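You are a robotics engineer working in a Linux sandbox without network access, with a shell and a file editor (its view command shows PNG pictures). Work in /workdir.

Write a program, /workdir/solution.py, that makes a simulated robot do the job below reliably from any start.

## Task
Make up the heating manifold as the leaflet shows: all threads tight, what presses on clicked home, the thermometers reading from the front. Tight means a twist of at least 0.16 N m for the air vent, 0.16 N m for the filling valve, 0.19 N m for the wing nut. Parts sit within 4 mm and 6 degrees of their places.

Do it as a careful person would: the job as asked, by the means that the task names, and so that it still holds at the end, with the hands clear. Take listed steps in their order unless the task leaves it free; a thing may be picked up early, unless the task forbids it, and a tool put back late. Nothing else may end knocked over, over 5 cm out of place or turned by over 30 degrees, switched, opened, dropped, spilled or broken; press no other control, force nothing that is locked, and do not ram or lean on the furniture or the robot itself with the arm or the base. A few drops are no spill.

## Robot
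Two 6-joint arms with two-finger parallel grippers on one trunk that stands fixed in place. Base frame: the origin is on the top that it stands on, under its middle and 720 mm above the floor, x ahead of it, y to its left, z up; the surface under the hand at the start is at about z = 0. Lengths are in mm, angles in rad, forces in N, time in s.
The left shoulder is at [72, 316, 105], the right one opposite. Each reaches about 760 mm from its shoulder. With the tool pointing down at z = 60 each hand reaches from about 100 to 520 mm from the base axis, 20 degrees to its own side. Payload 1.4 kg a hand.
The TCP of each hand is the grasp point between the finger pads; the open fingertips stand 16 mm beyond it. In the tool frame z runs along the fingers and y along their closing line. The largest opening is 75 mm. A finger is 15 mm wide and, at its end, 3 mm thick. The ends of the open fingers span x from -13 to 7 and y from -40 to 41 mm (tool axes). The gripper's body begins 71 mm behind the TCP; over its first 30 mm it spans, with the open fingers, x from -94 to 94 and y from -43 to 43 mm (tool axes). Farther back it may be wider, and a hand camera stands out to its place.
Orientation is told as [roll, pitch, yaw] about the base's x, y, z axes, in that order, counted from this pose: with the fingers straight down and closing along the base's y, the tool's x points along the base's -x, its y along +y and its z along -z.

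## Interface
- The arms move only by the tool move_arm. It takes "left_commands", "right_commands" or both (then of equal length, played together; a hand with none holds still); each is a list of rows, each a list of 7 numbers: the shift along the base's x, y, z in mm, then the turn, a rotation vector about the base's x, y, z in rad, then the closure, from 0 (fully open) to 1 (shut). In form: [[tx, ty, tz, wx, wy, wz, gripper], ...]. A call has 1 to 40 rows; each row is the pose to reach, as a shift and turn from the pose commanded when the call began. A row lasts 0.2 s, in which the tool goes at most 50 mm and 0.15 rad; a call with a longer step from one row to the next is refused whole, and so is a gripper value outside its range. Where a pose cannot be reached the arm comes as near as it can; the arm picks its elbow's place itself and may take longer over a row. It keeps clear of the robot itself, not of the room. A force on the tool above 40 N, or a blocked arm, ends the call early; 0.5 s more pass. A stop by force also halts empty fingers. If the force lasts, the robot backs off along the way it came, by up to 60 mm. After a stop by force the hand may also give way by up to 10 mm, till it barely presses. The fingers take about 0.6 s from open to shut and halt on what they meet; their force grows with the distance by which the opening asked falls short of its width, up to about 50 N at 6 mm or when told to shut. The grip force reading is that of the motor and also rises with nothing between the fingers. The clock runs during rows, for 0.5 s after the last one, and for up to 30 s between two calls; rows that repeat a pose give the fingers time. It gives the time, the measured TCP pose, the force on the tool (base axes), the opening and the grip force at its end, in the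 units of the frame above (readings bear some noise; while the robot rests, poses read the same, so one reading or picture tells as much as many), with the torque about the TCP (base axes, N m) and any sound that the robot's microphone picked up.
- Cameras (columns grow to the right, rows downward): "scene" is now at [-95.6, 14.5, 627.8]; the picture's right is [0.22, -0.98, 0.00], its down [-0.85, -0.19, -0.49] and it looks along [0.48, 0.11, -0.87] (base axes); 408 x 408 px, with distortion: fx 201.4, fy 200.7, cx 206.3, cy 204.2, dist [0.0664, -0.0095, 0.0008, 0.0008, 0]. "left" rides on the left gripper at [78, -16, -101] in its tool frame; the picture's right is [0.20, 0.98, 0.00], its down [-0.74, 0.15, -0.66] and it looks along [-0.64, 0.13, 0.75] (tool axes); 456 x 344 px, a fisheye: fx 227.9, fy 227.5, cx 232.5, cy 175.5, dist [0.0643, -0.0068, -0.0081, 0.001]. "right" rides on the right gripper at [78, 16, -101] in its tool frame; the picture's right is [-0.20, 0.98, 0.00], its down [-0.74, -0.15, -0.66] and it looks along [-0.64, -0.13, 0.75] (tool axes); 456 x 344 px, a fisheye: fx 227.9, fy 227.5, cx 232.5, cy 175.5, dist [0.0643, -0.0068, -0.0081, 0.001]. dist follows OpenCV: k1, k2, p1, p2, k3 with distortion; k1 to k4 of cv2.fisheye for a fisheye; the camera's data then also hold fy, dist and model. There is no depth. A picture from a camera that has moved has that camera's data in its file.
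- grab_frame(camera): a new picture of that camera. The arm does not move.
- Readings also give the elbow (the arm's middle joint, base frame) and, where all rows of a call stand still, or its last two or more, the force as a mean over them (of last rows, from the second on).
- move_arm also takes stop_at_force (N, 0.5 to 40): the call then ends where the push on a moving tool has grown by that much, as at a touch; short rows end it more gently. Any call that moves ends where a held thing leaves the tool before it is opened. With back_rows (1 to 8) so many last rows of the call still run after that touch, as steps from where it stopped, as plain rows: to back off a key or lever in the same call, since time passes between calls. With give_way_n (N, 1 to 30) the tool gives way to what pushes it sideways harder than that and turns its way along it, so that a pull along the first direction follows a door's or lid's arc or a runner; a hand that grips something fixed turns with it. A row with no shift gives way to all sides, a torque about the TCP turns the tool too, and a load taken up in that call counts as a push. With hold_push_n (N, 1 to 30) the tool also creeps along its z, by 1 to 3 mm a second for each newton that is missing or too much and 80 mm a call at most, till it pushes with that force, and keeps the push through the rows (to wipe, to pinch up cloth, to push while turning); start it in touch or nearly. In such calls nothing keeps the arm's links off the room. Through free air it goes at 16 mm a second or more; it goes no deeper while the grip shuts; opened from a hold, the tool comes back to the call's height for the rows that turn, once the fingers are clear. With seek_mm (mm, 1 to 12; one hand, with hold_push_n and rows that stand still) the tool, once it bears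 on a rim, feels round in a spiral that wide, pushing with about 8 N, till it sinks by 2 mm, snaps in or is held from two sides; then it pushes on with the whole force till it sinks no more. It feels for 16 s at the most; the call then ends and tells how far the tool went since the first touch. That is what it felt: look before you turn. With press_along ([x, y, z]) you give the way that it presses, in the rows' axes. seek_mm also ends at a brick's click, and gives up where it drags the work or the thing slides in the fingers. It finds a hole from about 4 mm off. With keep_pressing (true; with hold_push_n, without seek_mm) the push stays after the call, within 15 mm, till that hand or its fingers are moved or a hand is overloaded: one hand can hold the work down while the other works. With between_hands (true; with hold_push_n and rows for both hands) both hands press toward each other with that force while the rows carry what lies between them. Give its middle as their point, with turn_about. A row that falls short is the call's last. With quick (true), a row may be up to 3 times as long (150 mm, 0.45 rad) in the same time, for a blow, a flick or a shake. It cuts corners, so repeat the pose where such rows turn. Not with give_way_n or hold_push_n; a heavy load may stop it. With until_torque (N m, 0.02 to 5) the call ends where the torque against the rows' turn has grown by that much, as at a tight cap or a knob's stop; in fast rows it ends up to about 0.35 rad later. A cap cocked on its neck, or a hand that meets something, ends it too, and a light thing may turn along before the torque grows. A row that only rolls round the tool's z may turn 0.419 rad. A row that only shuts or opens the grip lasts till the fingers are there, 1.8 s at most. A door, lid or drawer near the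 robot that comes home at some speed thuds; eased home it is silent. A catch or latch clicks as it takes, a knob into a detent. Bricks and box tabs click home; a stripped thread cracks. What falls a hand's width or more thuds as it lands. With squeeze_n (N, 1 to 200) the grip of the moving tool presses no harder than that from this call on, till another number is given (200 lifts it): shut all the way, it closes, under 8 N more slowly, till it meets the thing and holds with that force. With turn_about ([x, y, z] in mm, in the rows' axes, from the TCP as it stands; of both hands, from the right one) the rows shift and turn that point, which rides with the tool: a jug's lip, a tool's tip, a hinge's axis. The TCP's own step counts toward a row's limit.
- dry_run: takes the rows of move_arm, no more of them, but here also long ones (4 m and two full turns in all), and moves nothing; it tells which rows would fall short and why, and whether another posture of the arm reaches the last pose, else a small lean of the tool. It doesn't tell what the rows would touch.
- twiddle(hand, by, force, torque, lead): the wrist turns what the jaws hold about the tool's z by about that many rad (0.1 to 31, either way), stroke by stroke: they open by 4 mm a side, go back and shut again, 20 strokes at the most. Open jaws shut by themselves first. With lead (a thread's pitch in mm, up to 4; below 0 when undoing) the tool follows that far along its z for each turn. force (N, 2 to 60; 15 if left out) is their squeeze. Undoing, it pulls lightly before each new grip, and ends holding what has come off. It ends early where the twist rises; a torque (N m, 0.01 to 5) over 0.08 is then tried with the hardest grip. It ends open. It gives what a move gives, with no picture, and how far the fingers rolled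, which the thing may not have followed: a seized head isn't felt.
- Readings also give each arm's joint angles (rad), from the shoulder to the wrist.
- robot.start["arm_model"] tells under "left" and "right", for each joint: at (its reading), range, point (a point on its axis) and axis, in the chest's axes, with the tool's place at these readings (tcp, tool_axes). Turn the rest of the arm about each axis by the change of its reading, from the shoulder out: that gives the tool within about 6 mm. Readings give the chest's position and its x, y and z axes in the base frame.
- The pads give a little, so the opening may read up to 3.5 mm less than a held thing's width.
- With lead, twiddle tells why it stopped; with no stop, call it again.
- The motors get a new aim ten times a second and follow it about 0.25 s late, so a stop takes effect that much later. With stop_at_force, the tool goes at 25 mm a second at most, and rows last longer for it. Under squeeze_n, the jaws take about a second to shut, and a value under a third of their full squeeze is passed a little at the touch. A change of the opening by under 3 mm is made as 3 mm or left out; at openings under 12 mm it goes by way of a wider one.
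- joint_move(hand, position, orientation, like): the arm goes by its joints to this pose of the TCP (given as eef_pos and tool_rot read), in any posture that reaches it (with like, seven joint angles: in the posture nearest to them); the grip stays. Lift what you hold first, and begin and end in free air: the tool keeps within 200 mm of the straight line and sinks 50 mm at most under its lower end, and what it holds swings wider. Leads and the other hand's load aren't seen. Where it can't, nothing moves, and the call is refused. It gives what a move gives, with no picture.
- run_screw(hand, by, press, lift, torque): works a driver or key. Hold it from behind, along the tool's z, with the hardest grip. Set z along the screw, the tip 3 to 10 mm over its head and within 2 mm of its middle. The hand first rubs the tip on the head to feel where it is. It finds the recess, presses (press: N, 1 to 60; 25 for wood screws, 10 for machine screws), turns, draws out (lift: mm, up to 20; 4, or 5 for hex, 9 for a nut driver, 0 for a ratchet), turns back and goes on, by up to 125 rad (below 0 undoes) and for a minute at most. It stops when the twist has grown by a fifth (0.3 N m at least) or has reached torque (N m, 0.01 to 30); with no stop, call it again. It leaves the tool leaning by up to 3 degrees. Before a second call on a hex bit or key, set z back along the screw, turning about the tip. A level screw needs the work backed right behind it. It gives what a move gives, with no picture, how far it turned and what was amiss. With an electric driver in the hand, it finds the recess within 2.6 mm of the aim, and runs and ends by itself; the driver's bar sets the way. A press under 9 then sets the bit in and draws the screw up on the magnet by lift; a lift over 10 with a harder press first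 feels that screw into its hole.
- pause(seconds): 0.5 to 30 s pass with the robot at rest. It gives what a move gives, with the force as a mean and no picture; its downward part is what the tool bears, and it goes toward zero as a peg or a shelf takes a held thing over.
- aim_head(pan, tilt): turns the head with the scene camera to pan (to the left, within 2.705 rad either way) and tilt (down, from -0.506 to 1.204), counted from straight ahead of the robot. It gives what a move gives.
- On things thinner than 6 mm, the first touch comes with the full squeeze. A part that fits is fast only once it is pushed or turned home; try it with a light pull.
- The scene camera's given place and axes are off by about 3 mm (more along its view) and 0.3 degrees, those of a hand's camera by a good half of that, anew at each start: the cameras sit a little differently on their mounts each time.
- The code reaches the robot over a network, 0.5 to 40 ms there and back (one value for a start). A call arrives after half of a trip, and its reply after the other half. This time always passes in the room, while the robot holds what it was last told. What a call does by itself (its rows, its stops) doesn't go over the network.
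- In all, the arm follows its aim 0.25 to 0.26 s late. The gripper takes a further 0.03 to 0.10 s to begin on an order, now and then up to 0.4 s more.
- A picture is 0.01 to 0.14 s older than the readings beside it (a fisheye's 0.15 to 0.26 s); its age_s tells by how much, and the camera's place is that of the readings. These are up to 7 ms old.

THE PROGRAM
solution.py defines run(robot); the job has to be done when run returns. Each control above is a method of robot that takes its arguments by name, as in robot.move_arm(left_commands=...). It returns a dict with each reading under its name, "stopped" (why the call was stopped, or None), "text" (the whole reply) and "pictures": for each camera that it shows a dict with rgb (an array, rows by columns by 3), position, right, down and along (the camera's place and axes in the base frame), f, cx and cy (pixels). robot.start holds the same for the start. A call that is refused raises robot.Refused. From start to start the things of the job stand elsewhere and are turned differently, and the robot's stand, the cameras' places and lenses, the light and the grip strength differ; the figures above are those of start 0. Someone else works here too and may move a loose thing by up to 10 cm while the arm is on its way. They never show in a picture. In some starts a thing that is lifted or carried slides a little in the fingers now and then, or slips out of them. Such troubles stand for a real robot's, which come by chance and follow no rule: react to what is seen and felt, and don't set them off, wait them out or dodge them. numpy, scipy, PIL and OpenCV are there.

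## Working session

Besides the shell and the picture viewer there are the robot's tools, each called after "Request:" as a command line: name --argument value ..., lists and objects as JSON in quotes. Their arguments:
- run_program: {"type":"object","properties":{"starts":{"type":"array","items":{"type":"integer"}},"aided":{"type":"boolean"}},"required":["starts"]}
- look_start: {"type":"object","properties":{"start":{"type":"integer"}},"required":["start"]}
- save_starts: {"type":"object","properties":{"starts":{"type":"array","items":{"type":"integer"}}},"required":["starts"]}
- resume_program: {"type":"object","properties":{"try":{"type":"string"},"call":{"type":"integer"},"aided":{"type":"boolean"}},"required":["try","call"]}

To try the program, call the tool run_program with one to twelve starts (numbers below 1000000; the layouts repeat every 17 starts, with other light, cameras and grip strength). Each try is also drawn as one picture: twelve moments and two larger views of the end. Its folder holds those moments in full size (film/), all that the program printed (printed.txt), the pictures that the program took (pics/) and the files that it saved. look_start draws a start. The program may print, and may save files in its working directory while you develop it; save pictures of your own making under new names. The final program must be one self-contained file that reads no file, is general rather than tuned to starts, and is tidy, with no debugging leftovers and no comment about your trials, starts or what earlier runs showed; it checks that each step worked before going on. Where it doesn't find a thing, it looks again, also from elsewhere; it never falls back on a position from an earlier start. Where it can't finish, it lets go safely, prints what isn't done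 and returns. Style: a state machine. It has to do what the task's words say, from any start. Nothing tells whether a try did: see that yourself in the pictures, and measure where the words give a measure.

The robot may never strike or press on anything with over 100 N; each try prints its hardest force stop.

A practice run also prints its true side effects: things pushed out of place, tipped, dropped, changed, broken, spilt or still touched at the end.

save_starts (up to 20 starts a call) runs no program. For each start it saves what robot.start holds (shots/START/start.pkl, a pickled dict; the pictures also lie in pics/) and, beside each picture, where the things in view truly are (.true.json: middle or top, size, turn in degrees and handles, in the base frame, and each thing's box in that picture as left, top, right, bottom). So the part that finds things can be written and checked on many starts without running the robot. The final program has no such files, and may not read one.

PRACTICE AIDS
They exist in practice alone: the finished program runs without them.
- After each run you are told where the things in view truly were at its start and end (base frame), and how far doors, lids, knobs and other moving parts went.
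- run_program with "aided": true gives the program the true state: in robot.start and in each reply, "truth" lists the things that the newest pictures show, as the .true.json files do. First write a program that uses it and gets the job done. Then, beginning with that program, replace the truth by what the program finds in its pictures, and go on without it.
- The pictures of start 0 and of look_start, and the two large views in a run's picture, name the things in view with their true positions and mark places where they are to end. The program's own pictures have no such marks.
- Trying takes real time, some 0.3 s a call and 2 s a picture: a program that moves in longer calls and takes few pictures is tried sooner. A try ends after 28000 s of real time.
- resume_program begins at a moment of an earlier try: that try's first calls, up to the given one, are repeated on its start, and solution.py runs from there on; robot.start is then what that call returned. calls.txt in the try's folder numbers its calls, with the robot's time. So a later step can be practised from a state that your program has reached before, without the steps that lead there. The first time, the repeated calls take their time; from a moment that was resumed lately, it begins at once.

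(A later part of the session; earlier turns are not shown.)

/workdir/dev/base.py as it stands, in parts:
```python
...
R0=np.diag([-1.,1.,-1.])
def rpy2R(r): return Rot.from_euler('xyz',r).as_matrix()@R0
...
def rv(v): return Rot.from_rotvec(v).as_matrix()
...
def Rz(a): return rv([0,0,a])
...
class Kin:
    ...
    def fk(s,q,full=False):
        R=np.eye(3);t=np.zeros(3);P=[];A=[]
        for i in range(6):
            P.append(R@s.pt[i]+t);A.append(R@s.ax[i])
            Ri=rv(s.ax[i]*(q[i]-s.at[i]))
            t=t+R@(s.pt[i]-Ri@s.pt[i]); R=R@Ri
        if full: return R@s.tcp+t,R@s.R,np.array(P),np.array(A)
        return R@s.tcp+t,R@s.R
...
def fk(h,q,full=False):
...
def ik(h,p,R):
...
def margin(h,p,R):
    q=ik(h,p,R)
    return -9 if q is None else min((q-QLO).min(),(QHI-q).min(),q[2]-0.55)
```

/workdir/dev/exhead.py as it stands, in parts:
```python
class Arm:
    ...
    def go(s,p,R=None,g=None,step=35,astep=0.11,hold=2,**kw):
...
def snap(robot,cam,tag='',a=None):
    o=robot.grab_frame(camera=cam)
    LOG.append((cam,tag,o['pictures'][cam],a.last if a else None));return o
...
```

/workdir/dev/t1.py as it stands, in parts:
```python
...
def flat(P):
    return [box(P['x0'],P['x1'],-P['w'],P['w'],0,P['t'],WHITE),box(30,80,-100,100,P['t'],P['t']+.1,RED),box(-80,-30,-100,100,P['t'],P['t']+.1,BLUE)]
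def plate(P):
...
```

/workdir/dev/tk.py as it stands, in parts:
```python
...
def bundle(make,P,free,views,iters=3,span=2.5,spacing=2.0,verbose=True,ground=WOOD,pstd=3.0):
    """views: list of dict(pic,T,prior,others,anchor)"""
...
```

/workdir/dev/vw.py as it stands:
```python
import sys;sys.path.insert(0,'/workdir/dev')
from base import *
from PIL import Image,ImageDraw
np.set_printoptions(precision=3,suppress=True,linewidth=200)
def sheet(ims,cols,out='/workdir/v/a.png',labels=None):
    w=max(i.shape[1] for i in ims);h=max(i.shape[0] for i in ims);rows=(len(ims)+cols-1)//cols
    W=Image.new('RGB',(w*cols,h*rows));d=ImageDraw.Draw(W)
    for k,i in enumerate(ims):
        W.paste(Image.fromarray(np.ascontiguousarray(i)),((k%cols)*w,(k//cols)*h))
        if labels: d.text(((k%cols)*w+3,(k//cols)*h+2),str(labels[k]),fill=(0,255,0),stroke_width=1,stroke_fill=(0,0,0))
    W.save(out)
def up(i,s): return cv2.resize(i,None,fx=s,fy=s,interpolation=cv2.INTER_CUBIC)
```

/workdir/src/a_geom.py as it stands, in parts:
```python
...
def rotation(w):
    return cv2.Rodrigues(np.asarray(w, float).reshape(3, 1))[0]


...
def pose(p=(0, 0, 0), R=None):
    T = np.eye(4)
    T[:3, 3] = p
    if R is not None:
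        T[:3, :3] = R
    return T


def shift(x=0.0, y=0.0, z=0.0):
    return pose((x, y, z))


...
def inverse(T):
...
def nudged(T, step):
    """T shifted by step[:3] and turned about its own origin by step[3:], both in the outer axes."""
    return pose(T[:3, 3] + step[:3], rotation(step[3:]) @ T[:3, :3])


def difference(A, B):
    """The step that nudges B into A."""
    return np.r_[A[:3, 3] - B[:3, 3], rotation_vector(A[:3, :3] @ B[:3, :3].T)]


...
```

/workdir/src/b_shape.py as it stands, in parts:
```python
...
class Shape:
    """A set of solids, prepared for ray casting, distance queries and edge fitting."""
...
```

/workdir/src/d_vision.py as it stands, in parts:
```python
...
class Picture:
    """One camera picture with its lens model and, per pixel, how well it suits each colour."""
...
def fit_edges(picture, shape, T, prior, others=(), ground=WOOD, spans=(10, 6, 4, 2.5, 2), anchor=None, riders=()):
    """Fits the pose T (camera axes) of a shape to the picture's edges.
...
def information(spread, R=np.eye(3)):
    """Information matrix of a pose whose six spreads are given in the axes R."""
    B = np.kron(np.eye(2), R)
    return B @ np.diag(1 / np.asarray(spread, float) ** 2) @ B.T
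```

```bash
cd /workdir/dev; cat > t2.py <<'EOF'
from t1 import *
P.update(sh=80,rl=78.5,lh=36,li=17.5,lo=23.5,sr=4.5)
sh=Shape(plate(P),3);fl=Shape(flat(P),3);V=[]
for st in [0,2,3]:
  L=pickle.load(open(f'/workdir/runs/005_start{st}/log.pkl','rb'))
  pic=Picture(L[0][2]);C=inverse(pic.pose);T0=C@shift(402.5,L[0][3],0)
  f=fit_edges(pic,sh,T0,information([10,10,.5,.003,.003,.03],C[:3,:3]),spans=(4,3,2,2));W=pic.pose@f.pose
  print('scene',difference(W,np.eye(4)),f.support)
  W=shift(*W[:2,3]);last={}
  for l in L[1:]:
    h=l[0];pic=Picture(l[2]);T0=inverse(pic.pose)@W;best=None
    for k in range(10):
        d=np.random.randn(6)*[2,2,2,.03,.03,.03]*(k>0)
        T=last.get(h,np.eye(4))@pose(d[:3],rotation(d[3:]))@T0
        f=fit_edges(pic,fl,T,information([20]*3+[.1]*3),spans=(20,14,10,6,4,2.5,2))
        if best is None or f.count>best.count: best=f
        if f.support>0.75: break
    f=best
    if f.support>.6: last[h]=f.pose@inverse(T0)
    V.append(dict(st=st,h=h,tag=l[1],data=l[2],pic=pic if l[1]=='cal' else None,T=f.pose,prior=information([20]*3+[.1]*3),read=l[3],W=W,sup=f.support))
print(np.array([v['sup'] for v in V if v['tag']=='cal']).round(2))
U=[v for v in V if v['tag']=='cal' and v['sup']>0.6]
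P=bundle(plate,P,list(P),U[::2],iters=3,span=4,spacing=3)
P=bundle(plate,P,list(P),U,iters=2,span=2,spacing=3)
sh=Shape(plate(P),3)
for v in V:
    f=fit_edges(Picture(v['data']),sh,v['T'],v['prior'],spans=(3,2,2));v['T']=f.pose;v['sup']=f.support;v['cov']=f.cov;v['pic']=None;v['fit']=None
pickle.dump((P,V),open('/workdir/v/cal.pkl','wb'))
EOF
time python3 t2.py
```

```text
scene [401.289  54.686   0.069   0.      0.001   0.006] 0.9164017224863837
scene [401.971 -51.901  -0.105  -0.      0.001  -0.002] 0.92367819643204
scene [409.238   4.109   0.166  -0.     -0.001  -0.001] 0.9123264004448991
[0.82 0.73 0.69 0.83 0.81 0.81 0.73 0.98 0.8  0.87 0.92 0.84 0.83 0.87 0.82 0.84 0.75 0.74 0.81 0.86 0.86 0.71 0.84 0.8  0.8  0.78 0.74 0.86 0.9  0.87 0.83 0.77 0.9  0.9  0.83 0.53 0.54 0.99 0.9  0.89 0.68 0.9  0.62
 0.67 0.87 0.79 0.76 0.94 0.82 0.85 0.9  0.78 0.71 0.74 0.79 0.84 0.75 0.87 0.94 0.83 0.77 0.95 0.9  0.66 0.88 0.66 0.92 0.86 0.83 0.89 0.8  0.62 0.78 0.8  0.8  0.67 0.77 0.81 0.89 0.47 0.72 0.94 0.76 0.87 0.8  0.8
 0.82 0.77 0.64 0.63 0.86 0.73 0.53 0.63 0.73 0.63 0.68 0.85 0.6  0.78 0.65 0.74 0.86 0.95 0.65 0.77 0.78 0.79 0.74 0.77 0.81 0.96 0.72 0.92 0.82 0.85 0.94 0.85 0.81 0.76 0.81 0.81 0.72 0.79 0.59 0.76 0.79 0.85 0.72
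 0.8  0.57 0.81 0.91 0.79 0.76 0.84 0.75 0.78 0.73 0.89 0.87 0.85 0.59 0.94 0.87 0.72 0.93 0.63 0.74 0.68 0.87 0.88 0.68 0.61 0.7  0.74]
x0=-89.66(0.02), x1=144.28(0.05), w=149.43(0.03), t=5.30(0.07), ry=120.36(0.02), rl=83.51(0.03), rw=9.75(0.01), rh=22.36(0.08), li=19.66(0.04), lo=26.15(0.04), lc=19.00(3.00), lh=38.02(0.09), sr=3.74(0.02), sh=82.15(0.09), fx=114.42(0.04), fa=23.02(0.03), fb=56.18(0.05), fw=2.03(0.06), fh=11.63(0.09)
  1/4 n=10396 med -0.18 mad 0.16;  2/4 n=10206 med -0.13 mad 0.16;  4/0 n=13176 med -0.02 mad 0.40;  5/0 n=5870 med 0.02 mad 0.30;  5/1 n=148 med 0.17 mad 0.59;  5/2 n=164 med 0.05 mad 0.44;  5/4 n=20156 med -0.01 mad 0.19;  6/0 n=1876 med -0.02 mad 0.52;  6/1 n=387 med -0.03 mad 0.63;  6/4 n=468 med -0.34 mad 0.46;  6/5 n=1265 med -0.13 mad 1.13;
x0=-89.62(0.02), x1=144.24(0.04), w=149.36(0.02), t=5.71(0.06), ry=120.36(0.01), rl=83.63(0.03), rw=9.71(0.01), rh=22.81(0.07), li=19.68(0.03), lo=26.70(0.03), lc=19.00(3.00), lh=38.90(0.08), sr=3.74(0.01), sh=82.59(0.07), fx=114.50(0.03), fa=23.02(0.02), fb=56.16(0.03), fw=2.09(0.04), fh=11.97(0.07)
  1/4 n=20652 med -0.17 mad 0.16;  2/4 n=19340 med -0.11 mad 0.15;  4/0 n=24675 med 0.00 mad 0.35;  5/0 n=11126 med 0.00 mad 0.22;  5/1 n=271 med 0.02 mad 0.33;  5/2 n=287 med 0.04 mad 0.28;  5/4 n=39336 med -0.01 mad 0.16;  6/0 n=3684 med 0.00 mad 0.46;  6/1 n=723 med -0.00 mad 0.55;  6/4 n=742 med -0.19 mad 0.34;  6/5 n=1762 med 0.19 mad 0.61;
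real	1m5.960s
user	1m4.279s
sys	0m1.554s
```

```bash
cd /workdir/dev; cat > t3.py <<'EOF'
from tk import *
import base
from scipy.optimize import least_squares
P,V=pickle.load(open('/workdir/v/cal.pkl','rb'))
def FK(h,q): p,R=base.fk(h,q);return pose(p,R)
def campose(d): return Picture(d).pose
def levers(h,q):
    # gravity torque on each joint (N m) for rough masses
    p,R,(S,E,K,W)=base.fk(h,q,True)
    ms=[(1.2,(S+E)/2,1),(1.0,(E+K)/2,2),(0.45,(K+W)/2,3),(0.9,W+80*R[:,2]+10*R[:,0],5)]
    out=np.zeros(6)
    for j in range(6):
        dq=q.copy();dq[j]+=1e-5;p2,R2,(S2,E2,K2,W2)=base.fk(h,dq,True)
        m2=[(S2+E2)/2,(E2+K2)/2,(K2+W2)/2,W2+80*R2[:,2]+10*R2[:,0]]
        out[j]=-sum(m*9.81e-3*(b[2]-a[2])/1e-5 for (m,a,_),b in zip(ms,m2))
    return out
if __name__=='__main__':
 for st in [0,2,3]:
  MOV=pickle.load(open(f'/workdir/runs/005_start{st}/mov.pkl','rb'))
  cmd={m[2]['t']:m[1] for m in MOV}
  for h in ['right','left']:
    U=[v for v in V if v['st']==st and v['h']==h and v['tag']=='cal' and v['sup']>0.6]
    Q=[];M=[]
    for v in U:
        r=v['read'];Tt=pose(r[h+'_eef_pos'],base.rpy2R(r[h+'_tool_rot']));Q.append(np.array(r[h+'_joint angles'])[base.J])
        M.append(difference(inverse(FK(h,Q[-1]))@campose(v['data']),np.eye(4)))
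    M0=nudged(np.eye(4),np.mean(M,0));G=np.array([levers(h,q) for q in Q]);E=np.array([cmd[v['read']['t']]-q for v,q in zip(U,Q)])
    if st==0: print(M0,np.std(M,0))
    def res(x,mode,raw=False):
        out=[]
        for v,q,g,e in zip(U,Q,G,E):
            qq=q+x[:6]
            if mode>0: qq=qq+x[15:21]*g
            if mode>1: qq=qq+x[21:27]*np.tanh(g/0.05)
            if mode>2: qq=qq+x[27:33]*np.clip(e/0.01,-1,1)
            C=FK(h,qq)@nudged(M0,x[6:12]);Ct=nudged(v['W'],np.r_[x[12:15],0,0,0])@inverse(v['T'])
            d=difference(Ct@inverse(M0),C@inverse(M0));out.append(d*[1,1,1,200,200,200])
        if raw: return np.array(out)
        return np.r_[np.ravel(out),x[:6]/.1,x[6:9]/2,x[9:12]/.003,x[12:15]/5,x[15:]/.1]
    for mode in range(4):
        r=least_squares(res,np.zeros(33),args=(mode,),loss='soft_l1');x=r.x
        print(st,h,mode,'rms',res(x,mode,True).std(0).round(2),'off',x[:6],'mnt',x[6:9].round(1),'W',x[12:15].round(1))
        if mode>0: print('      flex',x[15:21],'play',x[21:27],'dir',x[27:33])
EOF
time python3 t3.py
```

```text
[[  -0.204   -0.739   -0.642   77.62 ]
 [   0.979   -0.154   -0.134   15.824]
 [   0.      -0.656    0.755 -100.878]
 [   0.       0.       0.       1.   ]] [0.303 0.264 0.222 0.001 0.001 0.001]
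0 right 0 rms [0.67 1.03 1.43 0.84 0.67 0.86] off [-0.005  0.006 -0.006  0.027  0.009 -0.016] mnt [ 1.6  2.8 -1.2] W [-3.  -7.3  2.1]
0 right 1 rms [0.65 0.98 1.24 0.84 0.55 0.86] off [-0.003 -0.006 -0.033  0.029  0.01  -0.013] mnt [ 1.3  2.8 -0.6] W [-3.7 -6.7  2.4]
      flex [ 0.     0.002  0.005  0.001 -0.003  0.017] play [0. 0. 0. 0. 0. 0.] dir [0. 0. 0. 0. 0. 0.]
0 right 2 rms [0.63 0.95 1.26 0.81 0.58 0.87] off [-0.002 -0.003 -0.018  0.026  0.01  -0.013] mnt [ 1.3  2.8 -0.6] W [-3.6 -6.7  2.2]
      flex [ 0.     0.002  0.006 -0.001 -0.003 -0.001] play [-0.    -0.003 -0.018  0.005  0.     0.001] dir [0. 0. 0. 0. 0. 0.]
0 right 3 rms [0.51 0.74 1.11 0.75 0.48 0.72] off [-0.001  0.001 -0.011  0.015  0.011 -0.012] mnt [ 1.5  2.8 -0.7] W [-2.8 -5.3 -0.2]
      flex [-0.     0.001  0.004 -0.001 -0.008  0.   ] play [-0.     0.001 -0.011  0.006 -0.    -0.   ] dir [-0.004 -0.002 -0.002 -0.001 -0.002 -0.002]
[[   0.202   -0.739   -0.643   77.981]
 [   0.979    0.153    0.133  -15.97 ]
 [   0.      -0.656    0.754 -100.964]
 [   0.       0.       0.       1.   ]] [0.237 0.44  0.293 0.001 0.001 0.001]
0 left 0 rms [0.87 0.87 0.85 0.58 0.82 0.72] off [-0.003 -0.004  0.003  0.046  0.005  0.027] mnt [ 1.4 -0.2 -1.7] W [-10.6  -4.5   3.1]
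0 left 1 rms [0.79 0.89 0.79 0.56 0.52 0.7 ] off [-0.003 -0.008  0.011  0.038  0.004  0.027] mnt [ 1.5 -0.3 -0.4] W [-10.6  -5.    0.5]
      flex [ 0.     0.001 -0.     0.009  0.003  0.025] play [0. 0. 0. 0. 0. 0.] dir [0. 0. 0. 0. 0. 0.]
0 left 2 rms [0.71 0.85 0.8  0.56 0.48 0.69] off [-0.002 -0.004  0.003  0.035  0.005  0.028] mnt [ 1.5 -0.3 -0.5] W [-10.4  -5.1   0. ]
      flex [0.    0.    0.001 0.004 0.008 0.012] play [-0.    -0.004  0.003  0.003 -0.002  0.001] dir [0. 0. 0. 0. 0. 0.]
0 left 3 rms [0.45 0.58 0.66 0.49 0.33 0.38] off [-0.003 -0.003  0.001  0.034  0.005  0.027] mnt [ 1.5 -0.2 -0.7] W [-9.6 -5.4 -0.4]
      flex [-0.     0.001  0.002  0.002  0.002 -0.   ] play [ 0.    -0.003  0.001  0.003 -0.001 -0.   ] dir [-0.004 -0.002 -0.    -0.002 -0.002 -0.001]
2 right 0 rms [0.73 0.65 0.81 0.52 0.58 0.58] off [ 0.007 -0.006 -0.002  0.031  0.032 -0.027] mnt [ 1.2 -1.  -5.7] W [-7.3 -1.9  2.5]
2 right 1 rms [0.6  0.62 0.73 0.48 0.47 0.55] off [ 0.008 -0.013 -0.004  0.027  0.033 -0.025] mnt [ 1.1 -1.  -5.1] W [-7.9 -1.8  1.5]
      flex [0.    0.001 0.001 0.007 0.004 0.033] play [0. 0. 0. 0. 0. 0.] dir [0. 0. 0. 0. 0. 0.]
2 right 2 rms [0.41 0.66 0.74 0.47 0.43 0.55] off [ 0.008 -0.007 -0.003  0.025  0.033 -0.025] mnt [ 1.1 -1.1 -5.3] W [-8.2 -1.7  1.6]
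      flex [ 0.     0.001  0.002  0.002  0.005 -0.009] play [-0.    -0.007 -0.003  0.004 -0.     0.003] dir [0. 0. 0. 0. 0. 0.]
2 right 3 rms [0.31 0.38 0.61 0.48 0.27 0.28] off [ 0.007 -0.004 -0.001  0.022  0.033 -0.026] mnt [ 1.1 -0.9 -5.3] W [-6.8 -1.3  0.9]
      flex [ 0.     0.001  0.     0.003  0.001 -0.005] play [-0.    -0.004 -0.001  0.003 -0.     0.001] dir [-0.003 -0.002 -0.001 -0.    -0.002 -0.001]
2 left 0 rms [1.34 0.9  1.02 0.68 1.14 0.56] off [-0.002  0.002  0.001  0.074  0.018  0.028] mnt [-2.4  1.2 -0.9] W [-16.9   3.2   3.4]
2 left 1 rms [1.33 0.86 0.91 0.61 0.7  0.54] off [-0.003 -0.009 -0.033  0.078  0.013  0.028] mnt [-2.5  1.3  1.4] W [-17.    2.9   3.2]
      flex [-0.     0.001  0.006  0.005  0.018 -0.005] play [0. 0. 0. 0. 0. 0.] dir [0. 0. 0. 0. 0. 0.]
2 left 2 rms [1.32 0.87 0.89 0.54 0.64 0.54] off [-0.003 -0.004 -0.014  0.068  0.013  0.028] mnt [-2.6  1.3  1.3] W [-16.6   2.8   1.2]
      flex [ 0.     0.001  0.006 -0.     0.012  0.025] play [-0.    -0.004 -0.014  0.005  0.002 -0.001] dir [0. 0. 0. 0. 0. 0.]
2 left 3 rms [1.13 0.58 0.64 0.53 0.51 0.39] off [-0.001 -0.002 -0.007  0.063  0.015  0.032] mnt [-2.3  1.4  0.4] W [-16.5   1.6   1. ]
      flex [-0.     0.001  0.003  0.002  0.009  0.016] play [-0.    -0.002 -0.007  0.004  0.002 -0.001] dir [-0.004 -0.002 -0.    -0.    -0.    -0.001]
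3 right 0 rms [0.67 0.67 0.89 0.76 0.67 0.58] off [ 0.014  0.002 -0.015 -0.034  0.05  -0.065] mnt [ 1.8  1.2 -3. ] W [ 3.1 -9.   1. ]
3 right 1 rms [0.62 0.68 0.83 0.74 0.54 0.58] off [ 0.015 -0.002 -0.036 -0.038  0.051 -0.064] mnt [ 1.6  1.1 -1.7] W [ 3.6 -8.2 -0.7]
      flex [-0.     0.001  0.004  0.005  0.001  0.004] play [0. 0. 0. 0. 0. 0.] dir [0. 0. 0. 0. 0. 0.]
3 right 2 rms [0.64 0.67 0.84 0.69 0.52 0.58] off [ 0.015 -0.001 -0.02  -0.039  0.051 -0.063] mnt [ 1.6  1.1 -1.6] W [ 3.7 -8.2 -0.9]
      flex [-0.     0.001  0.005  0.002  0.    -0.013] play [-0.    -0.001 -0.02   0.002  0.     0.001] dir [0. 0. 0. 0. 0. 0.]
3 right 3 rms [0.5  0.62 0.77 0.61 0.44 0.36] off [ 0.016  0.001 -0.022 -0.039  0.051 -0.063] mnt [ 1.4  1.1 -1.3] W [ 4.8 -7.3 -1.5]
      flex [ 0.     0.001  0.006  0.    -0.006 -0.012] play [ 0.     0.001 -0.022  0.002  0.001 -0.   ] dir [-0.004 -0.001  0.    -0.001 -0.002  0.   ]
3 left 0 rms [0.76 0.7  1.09 0.66 0.9  0.66] off [-0.007  0.003 -0.007  0.064 -0.012  0.022] mnt [-2.1  0.8 -0.1] W [-20.1  -5.5   4.1]
3 left 1 rms [0.68 0.7  1.03 0.68 0.61 0.65] off [-0.006 -0.004 -0.023  0.061 -0.013  0.024] mnt [-2.   0.7  1.5] W [-20.1  -6.2   2.4]
      flex [0.    0.001 0.003 0.006 0.008 0.007] play [0. 0. 0. 0. 0. 0.] dir [0. 0. 0. 0. 0. 0.]
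3 left 2 rms [0.67 0.66 1.02 0.67 0.58 0.6 ] off [-0.007 -0.001 -0.014  0.06  -0.012  0.023] mnt [-2.   0.7  1.5] W [-19.7  -6.3   2. ]
      flex [0.    0.001 0.004 0.004 0.02  0.021] play [ 0.    -0.001 -0.014  0.001 -0.005 -0.001] dir [0. 0. 0. 0. 0. 0.]
3 left 3 rms [0.44 0.47 0.92 0.71 0.34 0.5 ] off [-0.006 -0.    -0.014  0.057 -0.012  0.024] mnt [-1.8  0.8  0.9] W [-19.3  -6.8   1.5]
      flex [ 0.     0.001  0.005 -0.001  0.013  0.026] play [-0.    -0.    -0.014  0.002 -0.002 -0.003] dir [-0.003 -0.002 -0.001 -0.002 -0.001 -0.001]
real	0m47.242s
user	0m46.720s
sys	0m0.555s
```

```bash
cd /workdir/dev; cat > t4.py <<'EOF'
from t3 import *
MOV=pickle.load(open(f'/workdir/runs/005_start0/mov.pkl','rb'));cmd={m[2]['t']:m[1] for m in MOV}
h='right';M0=pose([78,16,-101],np.array([[-0.204,-0.739,-0.642],[0.979,-0.154,-0.134],[0,-0.656,0.755]]));u,_,vt=np.linalg.svd(M0[:3,:3]);M0[:3,:3]=u@vt
M0=nudged(M0,np.r_[1.5,2.8,-.7,0,0,0])
for j in range(6):
    U=[v for v in V if v['tag']==f'step{j}'];rows=[]
    for v in U:
        Tt=shift(-3,-6,0)@v['W']@inverse(v['T'])@inverse(M0);qt=base.ik(h,Tt[:3,3],Tt[:3,:3]);r=v['read']
        qr=base.ik(h,np.array(r[h+'_eef_pos']),base.rpy2R(r[h+'_tool_rot']))
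        q=np.array(r[h+'_joint angles'])[base.J];c=cmd[r['t']]
        rows.append([c[j],q[j],qt[j],np.abs(np.delete(q-q0,j)).max() if rows else 0]);q0=q
    rows=np.array(rows);rows[:,:3]-=rows[0,0]
    print('joint',j);print((rows.T*1000).round(0).astype(int))
for st in [0,2,3]:
  MOV=pickle.load(open(f'/workdir/runs/005_start{st}/mov.pkl','rb'))
  for h in ['right','left']:
    M=[m for m in MOV if m[0]==h][:55]
    C=np.array([m[1] for m in M]);Q=np.array([np.array(m[2][h+'_joint angles'])[base.J] for m in M])
    idx=[i for i in range(1,len(M)) if np.abs(C[i]-C[i-1]).max()<1e-6 and i>1]
    out=[]
    for j in range(6):
        A=np.array([[np.sign(C[i,j]-C[i-2,j]),1,levers(h,C[i])[j]] for i in idx]);b=np.array([Q[i,j]-C[i,j] for i in idx]);ok=np.array([abs(C[i,j]-C[i-2,j])>0.08 for i in idx])
        x=np.linalg.lstsq(A[ok],b[ok],rcond=1e-3)[0];out.append('[%.1f %.1f %.1f ±%.1f]'%(*(x*1000),1000*np.std(A[ok]@x-b[ok])))
    print(st,h,*out,'creep',(np.abs(np.array([Q[i]-Q[i-1] for i in idx])).mean(0)*1000).round(1))
print(np.array([[m[2]['right_width'],m[2]['right_grasp_force']] for m in MOV[3:12]]).T)
EOF
time python3 t4.py
```

```text
joint 0
[[  0   5  10  15  20  25  30  25  20  15  10   5   0  -5 -10 -15  -5]
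 [ -8  -1   3  10  13  13  22  22  18  17  15  11   6   1  -3  -8  -6]
 [-13  -8  -3   5   7   9  15  17  16  17  16  14   9   2  -3  -7  -7]
 [  0   7   4   1   2   2   0   0   0   2   2   0   2   0   0   0   2]]
joint 1
[[  0 -10 -20 -30 -40 -50 -60 -50 -40 -30 -20 -10   0  10  20  30  10]
 [ -5  -7  -7  -7 -10 -19 -28 -31 -31 -31 -29 -29 -29 -17  -5   4   4]
 [ -6  -5  -5  -5  -6 -14 -24 -28 -27 -28 -31 -30 -28 -16  -5   3   7]
 [  0   0   2   2   2   2   0   2   2   2   0   2   2   2   2   2   3]]
joint 2
[[  0 -10 -20 -30 -40 -50 -60 -50 -40 -30 -20 -10   0  10  20  30  10]
 [ 18   2  -5 -24 -24 -36 -50 -50 -50 -47 -29 -22 -19   0   2  27  25]
 [ 27  16   3 -21 -13 -34 -46 -43 -47 -38 -26 -16 -12   9   9  35  32]
 [  0   2   2   0   2   2   2   2   2   2   2   2   2   2   0   0   0]]
joint 3
[[  0  10  20  30  40  50  60  50  40  30  20  10   0 -10 -20 -30 -10]
 [-15 -15  -3   9  25  26  39  39  39  39  39  35  32  18   0  -9  -9]
 [ -2  -4   7  18  35  41  49  56  54  55  54  53  48  36  10  -1   2]
 [  0   2   2   2   2   2   2   2   2   2   2   2   1   0   0   2   2]]
joint 4
[[  0  10  20  30  40  50  60  50  40  30  20  10   0 -10 -20 -30 -10]
 [-14 -12   4   7  21  24  42  42  40  38  38  28  19  11   4  -9  -7]
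 [ -5  -5  12  17  28  32  48  52  50  53  50  44  34  26  17   9   4]
 [  0   0   0   1   2   3   2   2   2   1   1   3   2   2   1   1   0]]
joint 5
[[  0  10  20  30  40  50  60  50  40  30  20  10   0 -10 -20 -30 -10]
 [-17  -8   4  12  25  33  40  42  40  40  35  26  19   4  -5 -12 -12]
 [-34 -24 -16  -6   4  14  22  23  23  23  21  14   6  -9 -17 -24 -27]
 [  0   0   0   0   0   0   2   0   2   0   2   2   2   2   0   2   0]]
0 right [-5.9 -0.2 0.0 ±3.4] [-22.8 -1.8 0.5 ±4.6] [-19.1 5.5 -0.8 ±6.3] [-22.4 1.2 -0.5 ±4.2] [-19.0 0.6 5.0 ±2.0] [-14.7 0.2 -35.8 ±2.1] creep [0.2 0.2 0.5 0.7 1.  1.5]
0 left [-5.9 -0.1 0.0 ±2.7] [-22.4 -7.1 1.2 ±4.3] [-19.7 8.4 -0.9 ±4.9] [-22.1 1.1 1.1 ±3.5] [-17.5 -1.1 4.7 ±2.5] [-14.9 0.1 2.3 ±2.8] creep [0.2 0.  0.5 0.5 0.6 1.3]
2 right [-6.5 0.7 0.0 ±3.2] [-21.9 -4.6 1.0 ±5.2] [-20.7 -18.3 4.2 ±5.1] [-22.5 2.6 -1.7 ±3.2] [-20.0 -0.0 5.9 ±1.8] [-16.6 0.3 46.0 ±2.1] creep [0.  0.2 0.3 0.3 0.8 1.1]
2 left [-5.3 1.3 -0.0 ±2.5] [-25.2 -5.4 1.0 ±7.4] [-17.2 18.0 -3.4 ±10.9] [-26.9 5.0 -3.3 ±7.6] [-15.7 0.8 1.1 ±2.1] [-13.9 3.0 45.8 ±2.5] creep [0.  0.3 0.3 0.5 0.7 1.4]
3 right [-3.7 -1.5 0.0 ±3.1] [-20.2 -2.3 0.6 ±3.7] [-16.6 12.9 -2.3 ±5.9] [-22.3 2.7 -1.1 ±3.9] [-15.7 -0.4 5.9 ±2.5] [-13.4 -0.5 -18.7 ±2.0] creep [0.2 0.1 0.2 0.7 1.  1.1]
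3 left [-7.0 -0.2 0.0 ±2.5] [-21.9 -4.3 0.6 ±5.6] [-17.4 -3.6 1.4 ±4.6] [-23.9 6.3 -5.6 ±4.3] [-19.4 -1.5 4.1 ±2.1] [-12.1 -0.9 -31.0 ±3.0] creep [0.2 0.2 0.6 0.5 0.6 1.7]
[[75.  75.  38.1 38.1  0.   0.  74.8 74.8 37.7]
 [ 0.1  0.   0.1  0.1 44.7 45.5  0.1  0.3  0.1]]
real	0m0.926s
user	0m0.987s
sys	0m0.103s
```

```bash
cd /workdir
cat > dev/expl3.py <<'EOF'
def main(robot):
    rng=np.random.default_rng(1)
    A={h:Arm(robot,h) for h in ['right','left']}
    st0=robot.start['head pan, tilt'][0]>0.2
    TG={'right':[('act',224,-174),('nut',279,-251),('nut2',351,-192),('act2',324,-416),('act3',420,-413),('clamp',449,-227),('blue',140,-150),('blue2',120,-50)],
        'left':[('red',235,280),('red2',202,432),('red3',170,590),('fm',304,242),('valve',450,485),('bt',447,370),('rt',521,276),('cu',576,375),('vent',650,530),('blue3',120,170)]} if st0 else {
        'right':[('act',287,-280),('nut',360,-403),('nut2',409,-220),('act2',406,-318),('blue',156,-184),('blue2',160,-20)],'left':[('fm',335,382),('fm',335,382),('valve',320,450),('cu',453,379),('rt',529,201),('red',204,232),('red2',180,70)]}
    for h in A:
        sg=1 if h=='right' else -1
        A[h].go([350,-400*sg,170],rpy2R([0,-0.4,0]))
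    for h in A:
        a=A[h];sg=1 if h=='right' else -1
        for name,x,y in TG[h]:
            t=np.array([x,y,20.]);C=[]
            for k in range(3000):
                R=rv([*rng.uniform(-.8,.8,2),0])@Rz(rng.uniform(-3.1,3.1))@R0
                p=t-R@[rng.uniform(5,40),0,rng.uniform(50,110)]
                if margin(h,p,R)<0.08 or p[2]<(88 if h=='left' or name[0]=='b' else 75): continue
                if np.hypot(p[0]-60,p[1]+300*sg)<150: continue
                pts=[p+R@v for v in [[110,0,-100],[-94,0,-71],[0,80,-71],[0,-80,-71],[0,40,16],[0,-40,16]]]
                if min(v[2] for v in pts[:4])<105 or min(v[2] for v in pts)<(72 if h=='left' else 58): continue
                if any(abs(v[1]-(50 if st0 else 0))<150 and 300<v[0]<560 and v[2]<100 for v in pts) or any(v[0]>570 and abs(v[1])<260 for v in pts): continue
                if any(np.hypot(v[0],v[1])<90 for v in pts): continue
                c=p+R@[78,16*sg,-101];C.append(((c-t)/np.linalg.norm(c-t),np.linalg.norm(c-t),p,R))
            used=[]
            for n in range(4):
                C.sort(key=lambda c:c[1]/300-min([np.linalg.norm(c[0]-u) for u in used]+[1]))
                for c in C[:60]:
                    q0=ik(h,a.p,a.R);q1=ik(h,c[2],c[3])
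                    F=[fk(h,q0+(q1-q0)*s) for s in np.linspace(0,1,12)]
                    if all(p[2]>min(a.p[2],c[2][2])-4 and not(abs(p[1]-25)<220 and 270<p[0] and p[2]<115) and min((p+R@v)[2] for v in [[110,0,-100],[-94,0,-71]])>95 for p,R in F[1:-1]): break
                else:
                    a.go([330,-380*sg,170],rpy2R([0,-0.3,0]));c=C[0]
                a.go(c[2],c[3],g=0);snap(robot,h,name,a);used.append(c[0])
        a.go([330,-380*sg,170],rpy2R([0,-0.3,0]))
    if not st0: return
    l,r=A['left'],A['right']
    l.go([300,190,230],rpy2R([0,-0.9,-1.0]))
    for k,(p,rr,g) in enumerate([([330,-30,150],[0,-.2,0],0),([330,-30,150],[0,-.2,0],1),([330,-30,150],[0,-.2,1.57],0),([330,-30,150],[0,-.2,1.57],1),([330,-30,150],[0,-.2,-1.2],0),([330,-30,150],[0,-.2,0.8],0.5),([330,-30,200],[0,-1.3,1.0],0),([330,-30,200],[0,-1.3,0.3],0)]):
        R=rpy2R(rr)
        if k==4: R=rv([0.3,-.2,0])@rpy2R([0,0,-1.1])
        if k in (2,3): R=rv([0.2,-.2,0])@rpy2R([0,0,1.57])
        if margin('right',p,R)<0.02: print('skip',k);continue
        r.go(p,R,g=g,hold=4);snap(robot,'left','grip',r);snap(robot,'right','self',r);snap(robot,'scene','grip',r)
EOF
cat dev/base.py dev/exhead.py dev/expl3.py > solution.py
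```

```text
(no output)
```

Request:
run_program --starts '[0,3]'

```text
start 0: the program ran to its end; ended at 269 s after 184 calls; force stops 0; side effects: none; picture: runs/006_start0/film.png
truly, at the start (base frame, mm): red-ended bar middle [202.0, 432.0, 26.0], turned -78.0 degrees; blue-ended bar middle [109.0, 13.0, 26.0], turned -93.0 degrees; clamp middle [449.0, -227.0, 9.0], turned 5.0 degrees; clamp middle [505.0, -210.0, 9.0], turned -170.0 degrees; control unit middle [576.0, 375.0, 17.0], turned -169.0 degrees; wing nut middle [279.0, -251.0, 9.0], turned 54.0 degrees; wing nut middle [351.0, -192.0, 9.0], turned -136.0 degrees; flow meter middle [394.0, 242.0, 28.0], turned -68.0 degrees; flow meter middle [304.0, 242.0, 28.0], turned -82.0 degrees; flow meter middle [455.0, 278.0, 28.0], turned -86.0 degrees; flow meter middle [380.0, 436.0, 28.0], turned -64.0 degrees; actuator middle [224.0, -174.0, 20.0], turned 118.0 degrees; actuator middle [557.0, -421.0, 20.0], turned -146.0 degrees; actuator middle [324.0, -416.0, 20.0], turned 114.0 degrees; actuator middle [420.0, -413.0, 20.0], turned 158.0 degrees; red thermometer middle [521.0, 276.0, 13.0], turned -65.0 degrees
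truly, at the end (base frame, mm): red-ended bar middle [199.0, 461.0, 26.0], turned -80.0 degrees; blue-ended bar middle [94.0, 6.0, 26.0], turned -97.0 degrees; clamp middle [449.0, -227.0, 9.0], turned 5.0 degrees; clamp middle [505.0, -210.0, 9.0], turned -170.0 degrees; control unit middle [576.0, 375.0, 17.0], turned -169.0 degrees; wing nut middle [222.0, -252.0, 8.0], turned 44.0 degrees; wing nut middle [351.0, -192.0, 9.0], turned -136.0 degrees; flow meter middle [394.0, 242.0, 28.0], turned -68.0 degrees; flow meter middle [266.0, 205.0, 13.0], turned -55.0 degrees; flow meter middle [455.0, 278.0, 28.0], turned -86.0 degrees; flow meter middle [380.0, 436.0, 28.0], turned -64.0 degrees; actuator middle [224.0, -174.0, 20.0], turned 118.0 degrees; actuator middle [557.0, -421.0, 20.0], turned -146.0 degrees; actuator middle [324.0, -416.0, 20.0], turned 114.0 degrees; actuator middle [420.0, -413.0, 20.0], turned 158.0 degrees; red thermometer middle [521.0, 276.0, 13.0], turned -65.0 degrees
real 254.30942726135254 1798797965.1705952

start 3: the program ran to its end; ended at 261 s after 113 calls; force stops 0; side effects: none; picture: runs/006_start3/film.png
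truly, at the start (base frame, mm): red-ended bar middle [204.0, 232.0, 26.0], turned -100.0 degrees; blue-ended bar middle [156.0, -184.0, 26.0], turned -91.0 degrees; clamp middle [588.0, -498.0, 9.0], turned 87.0 degrees; clamp middle [470.0, -274.0, 9.0], turned 1.0 degrees; control unit middle [453.0, 379.0, 17.0], turned -9.0 degrees; wing nut middle [409.0, -220.0, 9.0], turned 142.0 degrees; wing nut middle [360.0, -403.0, 9.0], turned 37.0 degrees; flow meter middle [429.0, 289.0, 28.0], turned -122.0 degrees; flow meter middle [301.0, 193.0, 28.0], turned -113.0 degrees; flow meter middle [331.0, 309.0, 28.0], turned -82.0 degrees; flow meter middle [335.0, 382.0, 12.0], turned -3.0 degrees; actuator middle [287.0, -280.0, 20.0], turned -81.0 degrees; actuator middle [379.0, -508.0, 20.0], turned 139.0 degrees; actuator middle [406.0, -318.0, 20.0], turned 47.0 degrees; actuator middle [528.0, -388.0, 20.0], turned 155.0 degrees; red thermometer middle [529.0, 201.0, 13.0], turned -125.0 degrees
truly, at the end (base frame, mm): red-ended bar middle [204.0, 232.0, 26.0], turned -100.0 degrees; blue-ended bar middle [156.0, -184.0, 26.0], turned -91.0 degrees; clamp middle [588.0, -498.0, 9.0], turned 87.0 degrees; clamp middle [470.0, -274.0, 9.0], turned 1.0 degrees; control unit middle [453.0, 379.0, 17.0], turned -9.0 degrees; wing nut middle [409.0, -220.0, 9.0], turned 142.0 degrees; wing nut middle [360.0, -403.0, 9.0], turned 37.0 degrees; flow meter middle [429.0, 289.0, 28.0], turned -122.0 degrees; flow meter middle [301.0, 193.0, 28.0], turned -113.0 degrees; flow meter middle [331.0, 309.0, 28.0], turned -82.0 degrees; flow meter middle [335.0, 382.0, 12.0], turned -3.0 degrees; actuator middle [287.0, -280.0, 20.0], turned -81.0 degrees; actuator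 middle [379.0, -508.0, 20.0], turned 139.0 degrees; actuator middle [406.0, -318.0, 20.0], turned 47.0 degrees; actuator middle [528.0, -388.0, 20.0], turned 155.0 degrees; red thermometer middle [529.0, 201.0, 13.0], turned -125.0 degrees
real 211.92915868759155 1798797965.4660966
```

```bash
cd /workdir/dev; cat > t5.py <<'EOF'
from tk import *
L=pickle.load(open('/workdir/runs/006_start0/log.pkl','rb'))
L3=pickle.load(open('/workdir/runs/006_start3/log.pkl','rb'))
if __name__=='__main__':
  print([(i,l[1]) for i,l in enumerate(L)][::4]);print([(i,l[1]) for i,l in enumerate(L3)][::4])
  def v(l): return up(l[2]['rgb'][0:150,130:330][::-1,::-1].copy(),2)
  ids=[0,1,2,4,5,6,7,8,9,10,20,21,48,49,50,51,52,56,57,60,61,64,65,66,67]
  sheet([v(L[i]) for i in ids],5,labels=ids)
EOF
python3 t5.py
```

```text
[(0, 'act'), (4, 'nut'), (8, 'nut2'), (12, 'act2'), (16, 'act3'), (20, 'clamp'), (24, 'blue'), (28, 'blue2'), (32, 'red'), (36, 'red2'), (40, 'red3'), (44, 'fm'), (48, 'valve'), (52, 'bt'), (56, 'rt'), (60, 'cu'), (64, 'vent'), (68, 'blue3'), (72, 'grip'), (76, 'self'), (80, 'grip'), (84, 'grip'), (88, 'self'), (92, 'grip')]
[(0, 'act'), (4, 'nut'), (8, 'nut2'), (12, 'act2'), (16, 'blue'), (20, 'blue2'), (24, 'fm'), (28, 'fm'), (32, 'valve'), (36, 'cu'), (40, 'rt'), (44, 'red'), (48, 'red2')]
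```

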